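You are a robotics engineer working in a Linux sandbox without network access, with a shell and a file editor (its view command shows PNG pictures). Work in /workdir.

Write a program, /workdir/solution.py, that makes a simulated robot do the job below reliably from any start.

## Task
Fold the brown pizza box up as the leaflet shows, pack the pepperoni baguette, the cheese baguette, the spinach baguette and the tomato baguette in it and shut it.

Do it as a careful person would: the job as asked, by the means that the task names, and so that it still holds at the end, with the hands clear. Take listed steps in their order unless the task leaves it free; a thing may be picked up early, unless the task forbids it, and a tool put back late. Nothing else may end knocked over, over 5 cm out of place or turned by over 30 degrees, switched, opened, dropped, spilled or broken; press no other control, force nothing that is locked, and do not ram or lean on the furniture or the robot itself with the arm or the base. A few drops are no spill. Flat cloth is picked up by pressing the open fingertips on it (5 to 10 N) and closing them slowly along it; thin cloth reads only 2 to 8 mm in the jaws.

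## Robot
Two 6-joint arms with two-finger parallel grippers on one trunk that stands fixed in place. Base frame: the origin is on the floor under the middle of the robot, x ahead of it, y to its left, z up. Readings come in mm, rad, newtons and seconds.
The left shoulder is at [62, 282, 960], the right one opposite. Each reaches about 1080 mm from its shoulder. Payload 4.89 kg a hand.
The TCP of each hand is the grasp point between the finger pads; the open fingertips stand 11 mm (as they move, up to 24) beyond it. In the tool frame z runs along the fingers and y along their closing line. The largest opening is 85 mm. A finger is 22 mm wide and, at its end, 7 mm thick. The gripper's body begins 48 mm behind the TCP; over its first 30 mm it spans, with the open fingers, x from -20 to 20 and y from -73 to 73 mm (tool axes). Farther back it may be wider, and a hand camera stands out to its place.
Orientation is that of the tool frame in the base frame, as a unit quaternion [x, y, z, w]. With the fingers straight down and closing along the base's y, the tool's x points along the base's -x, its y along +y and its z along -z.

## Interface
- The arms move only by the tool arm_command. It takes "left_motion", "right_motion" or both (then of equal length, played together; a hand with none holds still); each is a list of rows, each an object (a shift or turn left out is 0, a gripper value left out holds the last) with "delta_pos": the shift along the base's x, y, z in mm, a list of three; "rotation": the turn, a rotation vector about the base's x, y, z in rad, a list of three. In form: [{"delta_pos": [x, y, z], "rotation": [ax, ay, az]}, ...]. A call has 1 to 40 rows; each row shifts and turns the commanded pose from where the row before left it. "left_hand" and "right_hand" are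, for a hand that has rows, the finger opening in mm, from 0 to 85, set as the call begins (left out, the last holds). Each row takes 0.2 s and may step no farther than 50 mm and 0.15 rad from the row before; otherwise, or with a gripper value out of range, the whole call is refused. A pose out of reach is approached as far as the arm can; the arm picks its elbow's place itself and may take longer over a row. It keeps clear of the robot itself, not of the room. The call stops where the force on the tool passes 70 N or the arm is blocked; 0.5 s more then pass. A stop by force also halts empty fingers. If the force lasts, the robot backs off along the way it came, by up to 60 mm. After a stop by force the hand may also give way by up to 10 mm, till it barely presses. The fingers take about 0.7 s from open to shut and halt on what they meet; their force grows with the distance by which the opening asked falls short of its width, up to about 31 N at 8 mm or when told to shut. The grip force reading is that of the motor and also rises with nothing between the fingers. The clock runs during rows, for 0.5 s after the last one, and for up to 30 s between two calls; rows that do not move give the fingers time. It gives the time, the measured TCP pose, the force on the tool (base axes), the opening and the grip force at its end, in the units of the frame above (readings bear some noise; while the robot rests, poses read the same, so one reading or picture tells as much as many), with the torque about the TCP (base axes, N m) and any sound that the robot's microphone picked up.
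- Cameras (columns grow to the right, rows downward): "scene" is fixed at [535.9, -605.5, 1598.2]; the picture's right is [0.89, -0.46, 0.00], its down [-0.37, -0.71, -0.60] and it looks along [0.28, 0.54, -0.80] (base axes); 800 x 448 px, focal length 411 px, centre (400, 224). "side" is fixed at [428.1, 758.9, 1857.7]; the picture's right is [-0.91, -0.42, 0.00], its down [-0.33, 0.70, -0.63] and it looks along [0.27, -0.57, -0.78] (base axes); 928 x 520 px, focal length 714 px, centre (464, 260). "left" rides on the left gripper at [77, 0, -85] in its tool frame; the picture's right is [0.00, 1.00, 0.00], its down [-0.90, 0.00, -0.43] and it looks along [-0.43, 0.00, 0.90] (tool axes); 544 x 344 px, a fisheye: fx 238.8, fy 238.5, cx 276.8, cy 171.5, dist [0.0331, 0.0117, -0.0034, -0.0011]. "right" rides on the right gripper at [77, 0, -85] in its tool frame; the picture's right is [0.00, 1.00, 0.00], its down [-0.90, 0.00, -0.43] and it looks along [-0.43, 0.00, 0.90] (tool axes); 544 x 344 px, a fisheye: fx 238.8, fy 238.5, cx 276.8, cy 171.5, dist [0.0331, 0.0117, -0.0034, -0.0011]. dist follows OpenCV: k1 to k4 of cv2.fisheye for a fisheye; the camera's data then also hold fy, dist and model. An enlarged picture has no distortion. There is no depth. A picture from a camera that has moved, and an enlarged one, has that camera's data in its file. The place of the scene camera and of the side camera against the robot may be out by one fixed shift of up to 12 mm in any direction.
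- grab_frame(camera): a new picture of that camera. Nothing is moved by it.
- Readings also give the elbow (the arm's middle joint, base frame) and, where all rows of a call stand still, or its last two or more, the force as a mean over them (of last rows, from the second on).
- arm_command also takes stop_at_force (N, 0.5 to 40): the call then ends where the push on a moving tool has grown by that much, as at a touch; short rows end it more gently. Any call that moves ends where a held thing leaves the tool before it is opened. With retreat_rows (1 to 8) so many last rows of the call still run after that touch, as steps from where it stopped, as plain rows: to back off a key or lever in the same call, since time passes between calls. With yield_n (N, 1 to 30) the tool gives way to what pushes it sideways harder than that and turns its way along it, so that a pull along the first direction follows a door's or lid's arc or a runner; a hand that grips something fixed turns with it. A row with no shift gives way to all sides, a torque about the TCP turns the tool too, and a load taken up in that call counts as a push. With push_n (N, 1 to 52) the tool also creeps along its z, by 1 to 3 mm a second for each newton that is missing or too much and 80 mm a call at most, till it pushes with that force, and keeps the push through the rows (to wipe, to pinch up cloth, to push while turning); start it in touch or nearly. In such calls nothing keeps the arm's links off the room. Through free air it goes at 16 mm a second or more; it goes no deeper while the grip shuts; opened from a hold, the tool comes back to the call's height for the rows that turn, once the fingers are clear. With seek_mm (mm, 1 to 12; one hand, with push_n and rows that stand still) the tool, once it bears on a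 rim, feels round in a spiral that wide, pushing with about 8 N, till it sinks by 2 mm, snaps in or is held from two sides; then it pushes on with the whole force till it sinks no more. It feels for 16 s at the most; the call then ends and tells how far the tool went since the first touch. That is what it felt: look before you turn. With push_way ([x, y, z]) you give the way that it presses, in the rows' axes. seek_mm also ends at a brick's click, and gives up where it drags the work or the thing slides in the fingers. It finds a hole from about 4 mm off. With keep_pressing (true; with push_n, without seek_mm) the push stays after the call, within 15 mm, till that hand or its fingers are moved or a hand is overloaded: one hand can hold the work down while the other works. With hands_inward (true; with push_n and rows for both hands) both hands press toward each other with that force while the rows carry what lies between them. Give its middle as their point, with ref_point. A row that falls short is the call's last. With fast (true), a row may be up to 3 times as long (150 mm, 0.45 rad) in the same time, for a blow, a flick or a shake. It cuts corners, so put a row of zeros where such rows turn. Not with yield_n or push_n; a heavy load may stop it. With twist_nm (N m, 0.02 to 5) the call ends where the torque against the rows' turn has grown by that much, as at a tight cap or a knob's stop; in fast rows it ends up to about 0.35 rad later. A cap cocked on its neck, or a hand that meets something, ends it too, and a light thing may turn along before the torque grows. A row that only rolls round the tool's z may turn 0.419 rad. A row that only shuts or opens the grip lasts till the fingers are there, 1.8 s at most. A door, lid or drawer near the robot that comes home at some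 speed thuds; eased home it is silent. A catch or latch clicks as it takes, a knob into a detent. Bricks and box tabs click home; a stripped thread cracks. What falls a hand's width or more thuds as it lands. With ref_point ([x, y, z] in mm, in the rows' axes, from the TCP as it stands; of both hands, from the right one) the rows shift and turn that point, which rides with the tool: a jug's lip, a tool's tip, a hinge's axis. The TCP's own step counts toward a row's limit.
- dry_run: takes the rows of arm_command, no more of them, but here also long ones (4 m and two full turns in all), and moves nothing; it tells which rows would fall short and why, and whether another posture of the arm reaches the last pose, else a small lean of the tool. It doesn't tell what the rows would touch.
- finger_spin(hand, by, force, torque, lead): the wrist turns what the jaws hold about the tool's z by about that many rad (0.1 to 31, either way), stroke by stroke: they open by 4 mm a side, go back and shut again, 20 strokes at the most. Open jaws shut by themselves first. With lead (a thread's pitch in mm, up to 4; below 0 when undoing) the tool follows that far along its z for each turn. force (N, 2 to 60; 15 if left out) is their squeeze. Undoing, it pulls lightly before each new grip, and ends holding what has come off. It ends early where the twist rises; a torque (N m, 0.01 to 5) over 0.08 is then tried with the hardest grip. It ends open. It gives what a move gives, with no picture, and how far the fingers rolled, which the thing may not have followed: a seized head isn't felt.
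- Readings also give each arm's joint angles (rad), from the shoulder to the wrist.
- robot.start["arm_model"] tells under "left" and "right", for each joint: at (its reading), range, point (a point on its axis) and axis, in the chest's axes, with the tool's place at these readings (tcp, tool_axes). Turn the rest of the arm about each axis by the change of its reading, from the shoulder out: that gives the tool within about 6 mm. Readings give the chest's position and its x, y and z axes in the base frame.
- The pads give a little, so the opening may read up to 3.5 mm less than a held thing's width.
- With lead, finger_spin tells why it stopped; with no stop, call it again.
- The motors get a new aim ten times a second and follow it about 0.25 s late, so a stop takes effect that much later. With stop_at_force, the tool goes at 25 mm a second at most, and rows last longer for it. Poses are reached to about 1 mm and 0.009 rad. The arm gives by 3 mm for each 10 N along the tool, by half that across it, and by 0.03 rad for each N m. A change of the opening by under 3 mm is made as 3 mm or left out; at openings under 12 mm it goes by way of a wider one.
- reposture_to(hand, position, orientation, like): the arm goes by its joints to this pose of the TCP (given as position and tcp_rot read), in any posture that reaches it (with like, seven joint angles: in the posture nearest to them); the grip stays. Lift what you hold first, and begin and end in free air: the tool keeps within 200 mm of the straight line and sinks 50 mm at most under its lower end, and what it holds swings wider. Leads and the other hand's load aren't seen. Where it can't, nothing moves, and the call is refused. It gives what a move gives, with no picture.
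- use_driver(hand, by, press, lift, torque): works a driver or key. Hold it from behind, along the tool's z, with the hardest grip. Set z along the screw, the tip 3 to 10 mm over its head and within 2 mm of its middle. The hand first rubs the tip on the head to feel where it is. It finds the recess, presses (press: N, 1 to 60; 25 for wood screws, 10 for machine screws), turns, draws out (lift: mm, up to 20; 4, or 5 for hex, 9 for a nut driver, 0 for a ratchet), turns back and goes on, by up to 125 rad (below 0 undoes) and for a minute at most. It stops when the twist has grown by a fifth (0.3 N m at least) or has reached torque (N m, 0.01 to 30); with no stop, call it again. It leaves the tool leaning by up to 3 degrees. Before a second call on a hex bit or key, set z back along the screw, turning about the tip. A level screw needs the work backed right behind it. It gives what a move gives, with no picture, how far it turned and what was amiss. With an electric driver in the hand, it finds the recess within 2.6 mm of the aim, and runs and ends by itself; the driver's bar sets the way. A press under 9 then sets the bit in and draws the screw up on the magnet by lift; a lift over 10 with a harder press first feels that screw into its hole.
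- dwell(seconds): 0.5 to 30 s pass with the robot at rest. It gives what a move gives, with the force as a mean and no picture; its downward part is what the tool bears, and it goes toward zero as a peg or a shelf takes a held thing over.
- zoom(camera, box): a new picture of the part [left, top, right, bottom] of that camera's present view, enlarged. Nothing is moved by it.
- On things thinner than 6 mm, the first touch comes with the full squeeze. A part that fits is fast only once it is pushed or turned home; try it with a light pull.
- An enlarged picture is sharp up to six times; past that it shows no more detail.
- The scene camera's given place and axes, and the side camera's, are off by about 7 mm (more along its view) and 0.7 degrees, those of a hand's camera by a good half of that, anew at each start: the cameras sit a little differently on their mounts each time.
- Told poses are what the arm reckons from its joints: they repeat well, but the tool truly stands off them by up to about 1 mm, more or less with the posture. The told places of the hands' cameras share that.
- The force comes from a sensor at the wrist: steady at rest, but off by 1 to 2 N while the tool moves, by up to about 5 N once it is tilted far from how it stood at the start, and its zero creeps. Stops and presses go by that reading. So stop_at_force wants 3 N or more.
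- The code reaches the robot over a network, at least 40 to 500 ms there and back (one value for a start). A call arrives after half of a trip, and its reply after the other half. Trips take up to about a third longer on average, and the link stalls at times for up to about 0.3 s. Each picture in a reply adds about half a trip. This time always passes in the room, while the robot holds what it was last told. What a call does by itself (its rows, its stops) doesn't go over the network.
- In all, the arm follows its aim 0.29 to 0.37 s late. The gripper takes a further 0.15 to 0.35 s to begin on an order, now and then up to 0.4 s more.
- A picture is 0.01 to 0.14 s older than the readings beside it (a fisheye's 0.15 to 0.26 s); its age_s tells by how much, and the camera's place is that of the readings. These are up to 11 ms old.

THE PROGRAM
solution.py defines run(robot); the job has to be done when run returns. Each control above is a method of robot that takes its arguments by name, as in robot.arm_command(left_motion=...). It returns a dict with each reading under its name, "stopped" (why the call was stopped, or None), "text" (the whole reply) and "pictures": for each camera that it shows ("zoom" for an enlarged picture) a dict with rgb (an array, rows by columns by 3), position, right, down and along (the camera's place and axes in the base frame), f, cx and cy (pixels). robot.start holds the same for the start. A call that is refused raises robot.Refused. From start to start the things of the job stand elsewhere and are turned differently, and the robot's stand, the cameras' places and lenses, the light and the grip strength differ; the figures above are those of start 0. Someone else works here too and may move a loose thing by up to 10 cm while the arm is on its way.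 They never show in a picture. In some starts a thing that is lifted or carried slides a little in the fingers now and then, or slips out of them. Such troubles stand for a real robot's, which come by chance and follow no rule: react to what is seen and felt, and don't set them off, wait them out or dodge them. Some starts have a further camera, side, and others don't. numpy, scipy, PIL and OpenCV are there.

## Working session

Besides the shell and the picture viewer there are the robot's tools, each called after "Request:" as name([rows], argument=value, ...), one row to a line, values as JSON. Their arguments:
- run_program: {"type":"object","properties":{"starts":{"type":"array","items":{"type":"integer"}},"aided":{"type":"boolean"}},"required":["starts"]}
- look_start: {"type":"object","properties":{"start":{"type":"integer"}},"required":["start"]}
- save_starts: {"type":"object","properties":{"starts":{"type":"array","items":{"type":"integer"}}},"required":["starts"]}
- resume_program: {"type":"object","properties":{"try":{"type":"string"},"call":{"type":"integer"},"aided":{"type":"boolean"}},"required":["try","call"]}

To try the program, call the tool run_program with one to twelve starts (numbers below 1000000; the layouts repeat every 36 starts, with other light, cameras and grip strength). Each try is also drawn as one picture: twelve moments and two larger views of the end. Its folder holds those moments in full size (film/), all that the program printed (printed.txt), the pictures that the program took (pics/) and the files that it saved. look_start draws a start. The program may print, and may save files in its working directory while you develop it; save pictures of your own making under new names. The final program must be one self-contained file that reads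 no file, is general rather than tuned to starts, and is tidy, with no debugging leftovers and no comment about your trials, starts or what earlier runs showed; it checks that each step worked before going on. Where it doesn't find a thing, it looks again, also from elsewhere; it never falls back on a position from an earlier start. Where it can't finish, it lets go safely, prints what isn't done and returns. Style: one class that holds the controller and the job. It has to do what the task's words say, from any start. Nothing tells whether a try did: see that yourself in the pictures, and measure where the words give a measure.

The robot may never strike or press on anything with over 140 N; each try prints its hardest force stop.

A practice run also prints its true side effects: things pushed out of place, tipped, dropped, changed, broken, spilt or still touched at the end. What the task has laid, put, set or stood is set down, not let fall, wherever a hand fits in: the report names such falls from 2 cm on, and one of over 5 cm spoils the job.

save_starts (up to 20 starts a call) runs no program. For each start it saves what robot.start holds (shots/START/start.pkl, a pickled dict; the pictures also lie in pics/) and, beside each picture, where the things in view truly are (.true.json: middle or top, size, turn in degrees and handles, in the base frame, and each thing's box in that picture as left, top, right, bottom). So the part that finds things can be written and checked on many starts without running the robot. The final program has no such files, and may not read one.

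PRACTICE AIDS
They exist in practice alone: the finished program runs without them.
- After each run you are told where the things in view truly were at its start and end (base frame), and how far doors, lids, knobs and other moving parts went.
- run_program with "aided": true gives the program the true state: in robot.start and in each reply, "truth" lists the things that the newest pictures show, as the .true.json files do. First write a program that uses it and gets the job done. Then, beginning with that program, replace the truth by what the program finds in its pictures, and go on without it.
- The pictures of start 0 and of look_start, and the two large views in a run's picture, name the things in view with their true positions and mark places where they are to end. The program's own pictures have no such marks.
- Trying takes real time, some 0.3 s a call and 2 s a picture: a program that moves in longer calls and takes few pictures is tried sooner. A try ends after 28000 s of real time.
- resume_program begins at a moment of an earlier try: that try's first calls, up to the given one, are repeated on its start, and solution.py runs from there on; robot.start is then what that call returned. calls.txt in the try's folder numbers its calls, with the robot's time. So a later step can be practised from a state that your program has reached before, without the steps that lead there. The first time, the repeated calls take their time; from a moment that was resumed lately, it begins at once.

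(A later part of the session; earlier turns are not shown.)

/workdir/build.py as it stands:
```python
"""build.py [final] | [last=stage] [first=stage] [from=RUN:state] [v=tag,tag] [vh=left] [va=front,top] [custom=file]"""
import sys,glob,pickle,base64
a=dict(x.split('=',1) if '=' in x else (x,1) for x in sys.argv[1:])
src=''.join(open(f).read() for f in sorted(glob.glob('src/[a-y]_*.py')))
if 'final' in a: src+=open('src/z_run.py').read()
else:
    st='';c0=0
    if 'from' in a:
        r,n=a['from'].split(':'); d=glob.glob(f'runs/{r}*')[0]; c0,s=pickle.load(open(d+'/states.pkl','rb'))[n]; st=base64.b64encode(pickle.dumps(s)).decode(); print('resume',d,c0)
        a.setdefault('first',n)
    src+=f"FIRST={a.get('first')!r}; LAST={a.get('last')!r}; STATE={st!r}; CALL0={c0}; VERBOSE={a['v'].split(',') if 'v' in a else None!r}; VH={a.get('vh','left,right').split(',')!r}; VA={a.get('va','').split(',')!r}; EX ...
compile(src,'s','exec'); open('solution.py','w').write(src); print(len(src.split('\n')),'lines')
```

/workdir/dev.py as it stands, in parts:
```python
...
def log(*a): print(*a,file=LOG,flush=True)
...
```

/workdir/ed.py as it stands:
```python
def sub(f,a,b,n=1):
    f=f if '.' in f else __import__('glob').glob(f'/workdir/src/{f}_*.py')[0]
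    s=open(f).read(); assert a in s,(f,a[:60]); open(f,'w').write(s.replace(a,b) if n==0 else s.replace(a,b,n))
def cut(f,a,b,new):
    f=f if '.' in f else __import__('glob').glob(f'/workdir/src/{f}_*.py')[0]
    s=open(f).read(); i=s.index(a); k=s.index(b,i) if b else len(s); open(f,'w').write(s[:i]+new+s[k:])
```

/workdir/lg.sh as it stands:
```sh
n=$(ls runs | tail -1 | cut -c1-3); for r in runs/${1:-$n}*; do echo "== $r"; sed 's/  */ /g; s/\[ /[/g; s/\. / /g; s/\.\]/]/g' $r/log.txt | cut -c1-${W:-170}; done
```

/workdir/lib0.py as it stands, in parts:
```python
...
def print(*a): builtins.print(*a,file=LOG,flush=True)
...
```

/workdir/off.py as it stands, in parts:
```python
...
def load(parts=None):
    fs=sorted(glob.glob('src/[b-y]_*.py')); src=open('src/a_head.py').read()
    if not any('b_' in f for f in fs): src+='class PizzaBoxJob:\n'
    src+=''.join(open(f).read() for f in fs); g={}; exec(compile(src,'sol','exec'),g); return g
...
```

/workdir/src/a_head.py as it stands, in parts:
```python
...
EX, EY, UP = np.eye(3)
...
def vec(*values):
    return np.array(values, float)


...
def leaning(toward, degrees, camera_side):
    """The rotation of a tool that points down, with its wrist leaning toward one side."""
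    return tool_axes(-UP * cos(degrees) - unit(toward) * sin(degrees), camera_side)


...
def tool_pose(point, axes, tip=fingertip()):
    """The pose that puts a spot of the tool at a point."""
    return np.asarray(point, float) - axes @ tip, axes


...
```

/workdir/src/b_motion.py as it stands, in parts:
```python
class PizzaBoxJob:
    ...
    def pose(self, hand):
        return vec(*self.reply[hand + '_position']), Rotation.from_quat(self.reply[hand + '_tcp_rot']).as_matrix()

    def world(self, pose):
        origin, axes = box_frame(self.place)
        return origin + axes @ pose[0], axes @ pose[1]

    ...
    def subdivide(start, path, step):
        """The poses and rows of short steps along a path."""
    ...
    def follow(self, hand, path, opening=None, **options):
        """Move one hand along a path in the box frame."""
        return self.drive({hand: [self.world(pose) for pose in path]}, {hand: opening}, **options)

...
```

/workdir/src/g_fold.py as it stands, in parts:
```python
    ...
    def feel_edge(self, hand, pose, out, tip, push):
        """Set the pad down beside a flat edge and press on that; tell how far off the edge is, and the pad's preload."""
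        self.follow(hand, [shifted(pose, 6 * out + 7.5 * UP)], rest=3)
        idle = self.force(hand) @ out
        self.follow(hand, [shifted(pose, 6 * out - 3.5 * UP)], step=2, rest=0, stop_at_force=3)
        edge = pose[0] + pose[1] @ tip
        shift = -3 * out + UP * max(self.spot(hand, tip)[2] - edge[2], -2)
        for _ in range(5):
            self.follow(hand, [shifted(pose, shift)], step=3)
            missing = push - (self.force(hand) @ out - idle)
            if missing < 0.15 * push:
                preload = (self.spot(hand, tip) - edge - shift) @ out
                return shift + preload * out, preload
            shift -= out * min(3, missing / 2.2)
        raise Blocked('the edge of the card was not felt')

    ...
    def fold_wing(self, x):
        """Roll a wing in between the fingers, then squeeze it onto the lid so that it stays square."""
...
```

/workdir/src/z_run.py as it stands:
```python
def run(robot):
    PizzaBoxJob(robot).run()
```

```bash
cd /workdir && W=260 sh lg.sh | tail -16; cat > c1.py <<'E'
j.tag='x'
try: j.fold_wing(-1)
except Blocked as e: log(e, j.reply['text'][:600])
E
python build.py from=054_start34:fold_wing-1 custom=c1.py v=x va=back,lid,w- vh=right
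```

```text
  17 l [0.5 82.7 14.8] F[-1.6 8.9 2.4] o9.2 front=90 top=70 inner=110 [80.3 6.5]
  18 l [0.6 82.5 14.8] F[-2.7 10.9 12.6] o9.2 front=90 top=70 inner=110 [80.3 6.5]
  19 l [0.5 81.7 14.9] F[1.2 -1.4 1.4] o10.8 front=90 top=69 inner=110 [79.2 6.7]
  20 l [0.5 79.8 15.5] F[3.6 -2.7 1 ] o14.8 front=89 top=66 inner=107 [74.5 7.4]
  21 l [0.4 81.9 14.7] F[0.9 2.3 1.1] o10.8 front=90 top=73 inner=107 [80.3 6.2]
  22 l [0.4 82.2 14.7] F[-1.5 8.7 1.9] o9.2 front=90 top=77 inner=103 [80.3 5.6]
  23 l [0.5 82.1 14.6] F[-2.6 12.2 11 ] o9.2 front=90 top=77 inner=103 [80.3 5.6]
  24 l [0.4 81.5 14.6] F[2.2 -1.2 1.7] o11.2 front=90 top=75 inner=104 [79.4 6 ]
  25 l [0.6 80 14.1] F[4.6 -5.2 -0.6] o15.2 front=90 top=72 inner=107 [79.1 6.3]
 26 heard: click, click
  26 l [0.3 81.6 13.9] F[0.8 -0.2 -1.1] o11.2 front=90 top=80 inner=100 [80.2 5.4]
  27 l [0.5 82.1 13.9] F[-0.6 8.4 -1.6] o9.6 front=90 top=81 inner=100 [80.2 5.3]
  28 l [0.5 82 13.9] F[-1.9 9.4 8.3] o9.6 front=90 top=81 inner=100 [80.2 5.3]
  29 l [0.2 81.9 15.4] F[-0.3 0.9 -0.1] o30.0 front=90 top=81 inner=98 [79.1 5.3]
  30 l [0.3 80 126.1] F[-1.5 0.7 0.4] o30.0 front=90 top=81 inner=98 [79.1 5.3]
end 171 s-=90 s+=89 e-+=90 e++=90 e--=80 e+-=79 front=90 top=81 inner=98
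resume runs/054_start34 221
1140 lines
```

Request:
resume_program(try="054_start34", call=221, aided=true)

```text
start 34: the program ran to its end; ended at 553 s after 11 calls; force stops 0; side effects: snack box is still touched; picture: runs/057_start34/film.png
truly, at the start (base frame, mm): brown pizza box middle [806.0, -251.0, 741.0], turned 179.0 degrees; pepperoni baguette middle [1076.0, 172.0, 757.0], turned 113.0 degrees; brown pizza box inside top [806.0, -253.0, 743.0], turned 179.0 degrees; cheese baguette middle [1002.0, 143.0, 757.0], turned 108.0 degrees; spinach baguette middle [927.0, 115.0, 757.0], turned 112.0 degrees; tomato baguette middle [852.0, 87.0, 757.0], turned 110.0 degrees; brown pizza box right side middle [661.0, -249.0, 741.0], turned to 0.0 degrees (shut 90.0, open 0.0); brown pizza box right front ear middle [663.0, -136.0, 741.0], turned to -0.0 degrees (shut 90.0, open 0.0); brown pizza box right back ear middle [659.0, -361.0, 741.0], turned to 0.0 degrees (shut 90.0, open 0.0); brown pizza box front wall middle [808.0, -138.0, 741.0], turned to -0.0 degrees (shut 90.0, open 0.0); brown pizza box wall top middle [809.0, -108.0, 741.0], turned to -0.0 degrees (shut 90.0, open 0.0); brown pizza box right lid wing middle [667.0, -474.0, 741.0], turned to 0.0 degrees (shut 90.0, open 0.0)
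truly, at the end (base frame, mm): brown pizza box middle [774.0, -119.0, 741.0], turned 114.0 degrees; pepperoni baguette middle [1076.0, 172.0, 757.0], turned 113.0 degrees; brown pizza box inside top [772.0, -120.0, 743.0], turned 114.0 degrees; cheese baguette middle [1002.0, 143.0, 757.0], turned 108.0 degrees; spinach baguette middle [927.0, 115.0, 757.0], turned 112.0 degrees; tomato baguette middle [852.0, 87.0, 757.0], turned 110.0 degrees; brown pizza box right lid wing middle [570.0, -66.0, 853.0], turned to 38.0 degrees (shut 90.0, open 0.0); brown pizza box inner wall middle [847.0, -86.0, 770.0], turned to 101.2 degrees (shut 90.0, open 0.0); brown pizza box left side middle [823.0, -228.0, 768.0], turned to 88.6 degrees (shut 90.0, open 0.0); brown pizza box front wall middle [853.0, -84.0, 768.0], turned to 89.6 degrees (shut 90.0, open 0.0); brown pizza box wall top middle [850.0, -85.0, 795.0], turned to 77.9 degrees (shut 90.0, open 0.0); brown pizza box left front ear middle [887.0, -168.0, 769.0], turned to 89.6 degrees (shut 90.0, open 0.0); brown pizza box left back ear middle [732.0, -236.0, 769.0], turned to 84.9 degrees (shut 90.0, open 0.0); brown pizza box back wall middle [677.0, -162.0, 759.0], turned to 41.5 degrees (shut 90.0, open 0.0); brown pizza box right front ear middle [814.0, -2.0, 769.0], turned to 89.6 degrees (shut 90.0, open 0.0); brown pizza box right back ear middle [659.0, -71.0, 769.0], turned to 84.9 degrees (shut 90.0, open 0.0)
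truly, parts that move: brown pizza box right side turns from 90 (shut) to 0 (open) degrees: 0 at the start, 0 to 146.7 on the way, 88.6 at the end; brown pizza box right front ear turns from 90 (shut) to 0 (open) degrees: -0 at the start, -27.9 to 137.8 on the way, 89.6 at the end; brown pizza box right back ear turns from 90 (shut) to 0 (open) degrees: 0 at the start, -27.9 to 136.9 on the way, 84.9 at the end; brown pizza box front wall turns from 90 (shut) to 0 (open) degrees: -0 at the start, -0 to 93.6 on the way, 89.6 at the end; brown pizza box wall top turns from 90 (shut) to 0 (open) degrees: -0 at the start, -0 to 97.7 on the way, 77.9 at the end; brown pizza box right lid wing turns from 90 (shut) to 0 (open) degrees: 0 at the start, 0 to 87.7 on the way, 38 at the end; brown pizza box inner wall turns from 90 (shut) to 0 (open) degrees: -0 at the start, -1.4 to 109.6 on the way, 101.2 at the end; brown pizza box back wall turns from 90 (shut) to 0 (open) degrees: -0 at the start, -0 to 90.5 on the way, 41.5 at the end
```

```bash
cd /workdir && W=400 sh lg.sh | tail -26; python - <<'E'
from ed import *
sub('g',"""        for _ in range(5):
            for lean, height in ((6, 26), (12, 26), (5, 26), (0, 26), (0, 20)):
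                self.follow('left', [tool_pose((0, 80, height), leaning(EY, lean, -EX), vec(0, 0, 14))], step=3)
""","""        for _ in range(8):
            for lean in (6, 12, 5, 0):
                self.follow('left', [tool_pose((0, 80, 25), leaning(EY, lean, -EX), vec(0, 0, 14))])
""")
E
cat e14.py | head -70
```

```text
  5 r [-114.5 -148.4 163.4] F[0.1 -2.5 2.4] o3.2 back=47 lid=15 w-=88 
  6 r [-140.3 -164 156.8] F[7 -3.5 4.1] o3.2 back=51 lid=15 w-=37 
  7 r [-140.4 -164.7 158.2] F[-0.2 -1.4 1.3] o30.0 back=42 lid=15 w-=38 
  8 r [-142.6 -224.6 249.3] F[-0.8 -1.6 1 ] o30.0 back=42 lid=15 w-=38 
  9 r [-198.3 -282.8 160 ] F[-0.1 -1.5 1.2] o64.0 back=42 lid=15 w-=38 
  10 r [-141 -219.6 108.4] F[-0.1 -0.7 1.2] o64.0 back=42 lid=15 w-=38 
  11 r [-141.2 -201.6 128.8] F[0.2 -1.6 0.5] o64.0 back=42 lid=15 w-=38 
the right hand fell short of its aim t: 552.7
left_position: [789.1, -145.6, 765.3]
left_tcp_rot: [-0.569, 0.763, -0.183, -0.246]
left_force: [-5.5, 0.7, 40.6]
left_still pressing with: 40
left_ft_torque: [0.24, 0.7, 0.04]
left_opening: 52.8
left_finger_force: 9.4
left_joint angles: [0.358, 1.258, 0.0, 0.663, 1.969, 0.949, 1.653]
left_elbow: [435.9, 272.0, 1091.1]
right_position: [517.8, -64.5, 879.4]
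right_tcp_rot: [-0.051, 0.897, -0.196, 0.394]
right_force: [-1.4, -0.8, 0.5]
right_ft_torque: [-0.03, -0.04, 0.11]
right_opening: 64.0
right_finger_force: 0.0
right_joint angles: [0.726, 0.548, 0.0, 2.093, 3.143, 2.367, 0.398]
right
end 232 s-=89 s+=89 e-+=90 e++=90 e--=85 e+-=85 front=90 top=78 inner=101 back=42 lid=15 w-=38
def LF(a,b): return lidpt(a,b,0),E2(a+b),E2(a+b+90)
def wing(d,sx,fork=True):
        W=d.W; robot=d.r
        def K(a,b,phi,s=120,dd=34):
            o,es,en=LF(a,b); t=np.radians(phi); ed=sx*EX*np.cos(t)+en*np.sin(t)
            return W(o+sx*114.6*EX+s*es+dd*ed,fr(-es,-sx*ed))
        if fork:
            d.mv('right',d.glide('right',K(40,11,0,230))+[K(40,11,0)],60); d.pic('right'); d.lid('right','over')
            d.mv('right',[K(a,12,0) for a in (50,58)]+ST*2,7); d.lid('right','fork')
            d.mv('right',[K(58,12,p) for p in np.linspace(8,125,18)]+ST); d.lid('right','rolled')
            d.note(robot.dwell(seconds=3))
            d.mv('right',[K(58,12,p) for p in np.linspace(115,68,6)]+[K(50,12,68),K(42,12,68)]); d.mv('right',ST,30); d.mv('right',[K(42,12,68,230)]); d.pic('side'); d.lid('right','free')
        g=np.radians(35); eo=sx*EX
        def S(a,b,x,s,w,psi,up=0):
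            o,es,en=LF(a,b); z=-(es*np.cos(g)+eo*np.sin(g)); e2=eo*np.cos(g)-es*np.sin(g); p=np.radians(psi)
            u=e2*np.cos(p)+en*np.sin(p); v=-e2*np.sin(p)+en*np.cos(p)
            return W(o+eo*(114.6+x)+s*es-1.5*en-10*v+w/2*u-up*z,fr(z,sx*v),(0,0,reach_tip(w)))
        d.mv('right',d.glide('right',S(26,11,-15,140,64,30,100))+[S(26,11,-15,140,64,30)],64); d.pic('right'); d.lid('right','beside')
        d.mv('right',[S(a,11,-15,140,64,30) for a in (36,46,58)]+ST); d.lid('right','behind')
        d.mv('right',[S(58,11,-13,138,54,35),S(58,11,-12,136,44,40)]+ST,44); d.lid('right','44')
        d.mv('right',[S(58,11,x,135,44,p) for x,p in zip(np.linspace(-15,-30,4),np.linspace(43,52,4))]+ST); d.lid('right','sweep')
        d.mv('right',[S(58,11,x,s,33,p) for x,s,p in zip(np.linspace(-30,-50,7),np.linspace(134,128,7),np.linspace(58,90,7))]+ST,33); d.lid('right','under')
        d.mv('right',[S(58,11,-50,128,23,90)]+ST*2,23); d.lid('right','squeeze')
        d.note(robot.dwell(seconds=7)); d.zoomat('side',d.o+d.B@A(0,-100,120),220,f'f{sx}'); d.lid('right','held')
        d.mv('right',[S(58,11,-50,128,64,90)]+ST,64); d.mv('right',[S(48,11,-40,128,64,90),S(38,11,-30,128,64,90),S(38,11,-30,128,64,90,110)]); d.pic('side'); d.lid('right','free')
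def run(robot):
    d=Exp(robot); d.setup(); W=d.W; d.look('side')
    wing(d,-1,False); wing(d,1)
```

```bash
cd /workdir && W=200 sh lg.sh | head -8; python - <<'E'
import pickle
s=pickle.load(open('shots/0/start.pkl','rb'))
for h in ('left','right'): print(s['arm_model'][h])
E
cat e15.py | head -50; cat runs/043*/log.txt | cut -c1-200 | head -30
```

```text
== runs/057_start34
  1 r [-147 -275.4 290 ] F[-0 -0.1 1.6] o60.0 back=41 
  2 r [-147.5 -206.7 133.6] F[-0.1 -0.9 1.6] o60.0 back=41 w-=0 
  3 r [-147 -177.4 147.6] F[1.1 -2.1 0.9] o2.8 back=46 w-=0 
  4 r [-114.5 -148.3 163.5] F[0.1 -2.7 2.1] o3.2 back=47 lid=15 w-=88 
  5 r [-114.5 -148.4 163.4] F[0.1 -2.5 2.4] o3.2 back=47 lid=15 w-=88 
  6 r [-140.3 -164 156.8] F[7 -3.5 4.1] o3.2 back=51 lid=15 w-=37 
  7 r [-140.4 -164.7 158.2] F[-0.2 -1.4 1.3] o30.0 back=42 lid=15 w-=38 
{'at': [-0.01274, 0.03124, 0.0, 1.89298, 1.92457, 1.57062, -0.01239], 'range': [[-2.96706, 2.96706], [-1.65806, 1.95477], [0.0, 0.0], [0.03491, 2.86234], [-1.15192, 4.76475], [-2.96706, 2.96706], [-3.05433, 3.05433]], 'point': [[60.0, 420.0, 0.0], [61.8, 282.0, 0.0], [61.8, 282.0, 0.0], [73.4, 413.2, 424.8], [441.1, 417.8, 289.1], [442.7, 290.8, 289.1], [542.8, 292.1, 189.2]], 'axis': [[0.0, 0.0, -1.0], [-0.0127, 0.9999, 0.0], [0.0, 0.0, 0.0], [-0.0127, 0.9999, 0.0], [0.0127, -0.9999, 0.0], [0.9999, 0.0127, 0.0004], [-0.0004, 0.0002, 1.0]], 'slides': [False, False, False, False, False, False, False], 'tcp': [542.8, 292.1, 47.1], 'tool_axes': [[-1.0, -0.0003, -0.0004], [-0.0003, 1.0, -0.0002], [0.0004, -0.0002, -1.0]]}
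{'at': [0.23335, 0.09268, 0.0, 1.72945, 1.82317, 1.57132, 0.23318], 'range': [[-2.96706, 2.96706], [-1.65806, 1.95477], [0.0, 0.0], [0.03491, 2.86234], [-1.15192, 4.76475], [-2.96706, 2.96706], [-3.05433, 3.05433]], 'point': [[60.0, -420.0, 0.0], [28.1, -285.7, 0.0], [28.1, -285.7, 0.0], [96.6, -404.1, 423.2], [466.0, -316.3, 325.7], [436.7, -192.8, 325.7], [534.1, -169.7, 225.8]], 'axis': [[0.0, 0.0, 1.0], [-0.2312, 0.9729, 0.0], [0.0, 0.0, 0.0], [-0.2312, 0.9729, 0.0], [0.2312, -0.9729, 0.0], [-0.9729, -0.2312, -0.0012], [0.0013, -0.0002, -1.0]], 'slides': [False, False, False, False, False, False, False], 'tcp': [534.3, -169.7, 83.8], 'tool_axes': [[-1.0, -0.0002, -0.0013], [-0.0002, 1.0, -0.0002], [0.0013, -0.0002, -1.0]]}
@guard
def run(robot):
    d=Exp(robot); d.setup(); W=d.W; d.look('side'); d.lid('right','start')
    d.mv('right',d.glide('right',W((-150,-330,300),rz(90)@DOWN))); d.rise('left',130)
    turn(d,'left',-55)
    d.hold('left',(0,-5),lean((-0.7,0.7),35))
    def G(a,b,c=0,lap=26): t=a+b; return W(lidpt(a,b,163.3)+(42.6-lap)*E2(t+c),fr(-E2(t+c),-EX))
    wing(d,1,0)
    d.mv('right',d.glide('right',G(40,11,0,-40))+[G(40,11)],60); d.mv('right',ST*2,0); d.pic('right'); d.lid('right','flap')
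    d.mv('right',[G(40,11,c) for c in np.linspace(8,96,13)]+ST); d.note(robot.dwell(seconds=5)); d.lid('right','rolled')
    d.mv('right',[G(40,11,c) for c in np.linspace(90,55,6)]+ST); d.mv('right',ST,40); d.mv('right',[G(40,11,55,-40)]); d.pic('side'); d.lid('right','free')
    d.rise('right',330); d.rise('left',130)
    turn(d,'left',55)
    d.zoomat('side',d.o+d.B@A(0,-60,100),260,'f1')
   ang iw=99 fw=90 wt=80 ls=89 rs=89 bw=41 lbe=85 rbe=85 rlw=89 lf=-1 [720, -112, 741, 172]
   ang iw=99 fw=90 wt=80 ls=89 rs=89 bw=41 lbe=85 rbe=85 rlw=89 lf=-1 [720, -112, 741, 172]
start tip [-150.6 -240.3  209.5] F [-0.5  1.   0.6] bw,lid,flap 40.9 - -0.7 wings 89.3 - ears 84.9 84.9 [-0.2 -0.   1. ] 
[3]  t=421.1 r tip=[-149.1 -329.4  299.2] e=[ 0.9  0.5 -0.8] F=[-0.5  0.3 -0.6] o=64.0 
[4]  t=422.2 l tip=[-1.2  8.4 53.5] e=[ -2.5   0.8 -56.5] F=[-1.6  0.4 -0.3] o=49.6 stopped in row 3 (left hand): the held thing left the tool; 
[5]  t=423.9 l tip=[  1.1   7.9 109.8] e=[-0.3  0.  -0.2] F=[-1.5  0.5  0.2] o=49.6 
[6]  t=429.0 l tip=[ 0.5 83.7 21.5] e=[ 0.6  0.5 -0.5] F=[-0.7 -0.4  0.3] o=40.4 
[7]  t=431.3 l tip=[ 0.4 83.6 21.6] e=[ 0.5  0.5 -0.4] F=[-0.2  0.1  0.3] o=9.6 
[8] turn t=434.7 l tip=[-0.3 83.2 21.7] e=[ 0.1  0.3 -0.3] F=[-0.1  0.  -0.3] o=9.6 
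[9]  t=436.4 l tip=[-0.3 83.2 21.7] e=[ 0.1  0.3 -0.3] F=[-0.4  0.1 -0.2] o=40.4 
[10]  t=437.7 l tip=[-0.2 83.  95.6] e=[-0.2 -0.2  0.1] F=[-0.5  0.  -0.7] o=40.4 
turned tip [-0.2 83.  95.6] F [-0.2 -0.4 -0.7] bw,lid,flap 39.7 10.2? -0.7 wings 89.3? 0.0 ears 84.8 84.8 [-0.1 -0.2  1. ] 
-63.0 -62.68534359696948
[13]  t=442.5 l tip=[ 1.8 -5.3 17.4] e=[1.3 0.4 0.7] F=[-1.7  0.1  3.7] o=50.4 
[14]  t=443.8 l tip=[ 2.4 -5.4 17.1] e=[ 1.4 -0.3 23.5] F=[-1.8  0.6  1.7] o=50.4 stopped in row 2 (left hand): the force on the tool changed 
[15] hold t=445.7 l tip=[ 1.2 -2.4  5.4] e=[  1.4   1.3 -10.8] F=[-4.6  0.1 30.2] o=50.9 
[16]  t=452.6 r tip=[ 147.  -206.8  126.1] e=[0.1 0.7 1.3] F=[-0.9  0.7  0.8] o=59.5 
over tip [ 147.  -206.8  126.1] F [-1.  -0.5  0.8] bw,lid,flap 39.3 10.2 -0.7 wings 89.2? 0.0 ears 85.0 85.0 [-0.1 -0.2  1. ] 
[18]  t=455.2 r tip=[ 147.  -177.1  149. ] e=[-0.3  0.5  0.9] F=[-1.5  1.7  0.6] o=2.9 
fork tip [ 147.  -177.1  149. ] F [-2.2 -0.6  0.6] bw,lid,flap 50.8 10.2? -0.7? wings 89.2? 0.1 ears 86.4 86.4 [-0.1 -0.2  1. ] 
[19]  t=459.9 r tip=[ 100.5 -150.2  163.3] e=[0.3 0.4 1. ] F=[-0.8  0.5 -0.1] o=3.1 
rolled tip [ 100.5 -150.2  163.3] F [-0.8 -0.5 -0.1] bw,lid,flap 50.6 11.4 -9.3 wings 89.2? 113.9 ears 86.4 86.4? [-0.1 -0.2  1. ] 
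[20]  t=467.1 r tip=[ 128.8 -172.6  152.4] e=[-0.3  0.3  0.8] F=[-1.1  1.8  1. ] o=3.1 
[21]  t=468.8 r tip=[ 129.1 -172.3  152.2] e=[0.1 0.2 0.6] F=[-0.5  0.8  0.4] o=30.0 
[22]  t=471.1 r tip=[ 129.3 -236.3  241.5] e=[0.8 0.3 0.9] F=[-0.6  0.7 -0.1] o=30.0 
free tip [ 129.3 -236.3  241.5] F [-0.9 -0.2 -0.1] bw,lid,flap 41.6 11.3? -1.3 wings 89.2? 64.0? ears 85.4 85.4 [-0.1 -0.2  1. ] 
[24]  t=479.5 r tip=[ 121.6 -223.4  100.3] e=[-0.6  0.4  1.4] F=[-1.1  0.9  0.5] o=64.0 
beside tip [ 121.6 -223.4  100.3] F [-1.3 -0.6  0.5] bw,lid,flap 41.5 10.7? -1.3? wings 89.2? 64.0 ears 85.4 85.4 [-0.1 -0.2  1. ] 
[26]  t=482.3 r tip=[ 121.2 -151.2  158.6] e=[-1.   0.8  2.1] F=[-1.2  0.4 -0.7] o=64.0 
behind tip [ 121.2 -151.2  158.6] F [-0.9 -0.9 -0.7] bw,lid,flap 57.1 10.7? -1.3 wings 89.2? 64.0 ears 87.1 87.1 [-0.1 -0.2  1. ] 
```

```bash
cd /workdir && cat > c1.py <<'E'
j.tag='x'
_n=j.note
def note(r):
    _n(r); t=[l for l in r['text'].split('\n') if not re.match(r'(left_|right_|t:|chest)',l)]
    log('     q',np.array(r['right_joint angles'])*57.3,' | '.join(t)[:400])
j.note=note
def dry(path):
    rows=[row for _,row in j.subdivide(j.pose('right'),[j.world(p) for p in path],40)]
    log('DRY',robot.dry_run(right_motion=rows)['text'][:700])
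_f=j.follow
def follow(h,path,*a,**k):
    if path and j.robot.n in (3,10): dry(path)
    return _f(h,path,*a,**k)
j.follow=follow
try: j.fold_wing(-1)
except Blocked as e: log(e)
E
python build.py from=054_start34:fold_wing-1 custom=c1.py
```

```text
resume runs/054_start34 221
1140 lines
```

Request:
resume_program(try="054_start34", call=221, aided=true)

```text
start 34: the program ran to its end; ended at 554 s after 13 calls; force stops 0; side effects: snack box is still touched; picture: runs/058_start34/film.png
truly, at the start (base frame, mm): brown pizza box middle [806.0, -251.0, 741.0], turned 179.0 degrees; pepperoni baguette middle [1076.0, 172.0, 757.0], turned 113.0 degrees; brown pizza box inside top [806.0, -253.0, 743.0], turned 179.0 degrees; cheese baguette middle [1002.0, 143.0, 757.0], turned 108.0 degrees; spinach baguette middle [927.0, 115.0, 757.0], turned 112.0 degrees; tomato baguette middle [852.0, 87.0, 757.0], turned 110.0 degrees; brown pizza box right side middle [661.0, -249.0, 741.0], turned to 0.0 degrees (shut 90.0, open 0.0); brown pizza box right front ear middle [663.0, -136.0, 741.0], turned to -0.0 degrees (shut 90.0, open 0.0); brown pizza box right back ear middle [659.0, -361.0, 741.0], turned to 0.0 degrees (shut 90.0, open 0.0); brown pizza box front wall middle [808.0, -138.0, 741.0], turned to -0.0 degrees (shut 90.0, open 0.0); brown pizza box wall top middle [809.0, -108.0, 741.0], turned to -0.0 degrees (shut 90.0, open 0.0); brown pizza box right lid wing middle [667.0, -474.0, 741.0], turned to 0.0 degrees (shut 90.0, open 0.0)
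truly, at the end (base frame, mm): brown pizza box middle [774.0, -119.0, 741.0], turned 114.0 degrees; pepperoni baguette middle [1076.0, 172.0, 757.0], turned 113.0 degrees; brown pizza box inside top [772.0, -120.0, 743.0], turned 114.0 degrees; cheese baguette middle [1002.0, 143.0, 757.0], turned 108.0 degrees; spinach baguette middle [927.0, 115.0, 757.0], turned 112.0 degrees; tomato baguette middle [852.0, 87.0, 757.0], turned 110.0 degrees; brown pizza box right lid wing middle [570.0, -67.0, 853.0], turned to 38.1 degrees (shut 90.0, open 0.0); brown pizza box inner wall middle [847.0, -86.0, 770.0], turned to 101.2 degrees (shut 90.0, open 0.0); brown pizza box left side middle [823.0, -228.0, 768.0], turned to 88.6 degrees (shut 90.0, open 0.0); brown pizza box front wall middle [853.0, -84.0, 768.0], turned to 89.6 degrees (shut 90.0, open 0.0); brown pizza box wall top middle [850.0, -85.0, 795.0], turned to 77.9 degrees (shut 90.0, open 0.0); brown pizza box left front ear middle [887.0, -168.0, 769.0], turned to 89.6 degrees (shut 90.0, open 0.0); brown pizza box left back ear middle [732.0, -236.0, 769.0], turned to 84.9 degrees (shut 90.0, open 0.0); brown pizza box back wall middle [677.0, -162.0, 759.0], turned to 41.4 degrees (shut 90.0, open 0.0); brown pizza box right back ear middle [659.0, -71.0, 769.0], turned to 84.9 degrees (shut 90.0, open 0.0); brown pizza box right side middle [725.0, -10.0, 768.0], turned to 88.6 degrees (shut 90.0, open 0.0)
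truly, parts that move: brown pizza box right side turns from 90 (shut) to 0 (open) degrees: 0 at the start, 0 to 88.6 on the way, 88.6 at the end; brown pizza box right front ear turns from 90 (shut) to 0 (open) degrees: -0 at the start, -0 to 89.6 on the way, 89.6 at the end; brown pizza box right back ear turns from 90 (shut) to 0 (open) degrees: 0 at the start, 0 to 85.5 on the way, 84.9 at the end; brown pizza box front wall turns from 90 (shut) to 0 (open) degrees: -0 at the start, -0 to 89.6 on the way, 89.6 at the end; brown pizza box wall top turns from 90 (shut) to 0 (open) degrees: -0 at the start, -0 to 77.9 on the way, 77.9 at the end; brown pizza box right lid wing turns from 90 (shut) to 0 (open) degrees: 0 at the start, 0 to 88 on the way, 38.1 at the end; brown pizza box inner wall turns from 90 (shut) to 0 (open) degrees: 101.2 at the start, 101.2 to 101.2 on the way, 101.2 at the end; brown pizza box left side turns from 90 (shut) to 0 (open) degrees: 88.6 at the start, 88.6 to 88.6 on the way, 88.6 at the end
```

```bash
cd /workdir && W=700 sh lg.sh
```

```text
== runs/058_start34
 q [24.1 -9.6 0 131.9 161.1 90 90.3] right joints allow a turn about the tool's z of: [1.396, -4.538]
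 q [24 19.8 0 132.2 190.7 89.9 90.2] right joints allow a turn about the tool's z of: [1.396, -4.538]
 q [23.8 16.6 0 121.1 165.2 89.6 90.3] right joints allow a turn about the tool's z of: [1.396, -4.538]
DRY right hand would fall short: row 14, 15, 16, 17 (row 14: joint 6 at its end (1 is at the shoulder); short by 1.0 mm and 0.087 rad; another posture of the arm reaches the last pose)
 q [20.1 17.1 0 117.4 162.6 88.1 174.8] right hand out of reach, approached as far as the arm can: row 14 (row 14: joint 6 at its end (1 is at the shoulder); short by 2.0 mm and 0.087 rad) | right joints allow a turn about the tool's z of: [0.0, -6.109]
 q [20.2 17.1 0 117.5 162.9 88.3 175 ] 
 q [23.2 17.5 0 122.7 173.5 89.7 126.6] right joints allow a turn about the tool's z of: [0.698, -5.236]
 q [23.1 17.4 0 122.6 173.2 89.4 126.5] right joints allow a turn about the tool's z of: [0.698, -5.236]
 q [23.4 0.2 0 126 160 89.6 127.2] right joints allow a turn about the tool's z of: [0.698, -5.236]
 q [53.1 26.3 0 127.2 180 144.4 36.4] right joints allow a turn about the tool's z of: [2.443, -3.665]
 q [43.2 38 0 123.9 199.1 139.1 22.7] right joints allow a turn about the tool's z of: [2.618, -3.316]
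DRY right hand would fall short: row 5, 6, 7, 8 (row 5: the arm would meet the other arm; short by 7.0 mm and 0.035 rad; no clear posture reaches the last pose from here; it does with the tool turned by [-0.087, 0.192, -0.157] rad about the base axes)
 q [41.7 31.5 0 119.7 179.7 135.9 23.2] right hand out of reach, approached as far as the arm can: row 2 (row 2: the arm would meet the other arm; short by 3.0 mm and 0.017 rad) | right joints allow a turn about the tool's z of: [2.618, 0.0]
the right hand fell short of its aim
end 232 s-=89 s+=89 e-+=90 e++=90 e--=85 e+-=85 front=90 top=78 inner=101 back=41 lid=15 w-=38
```

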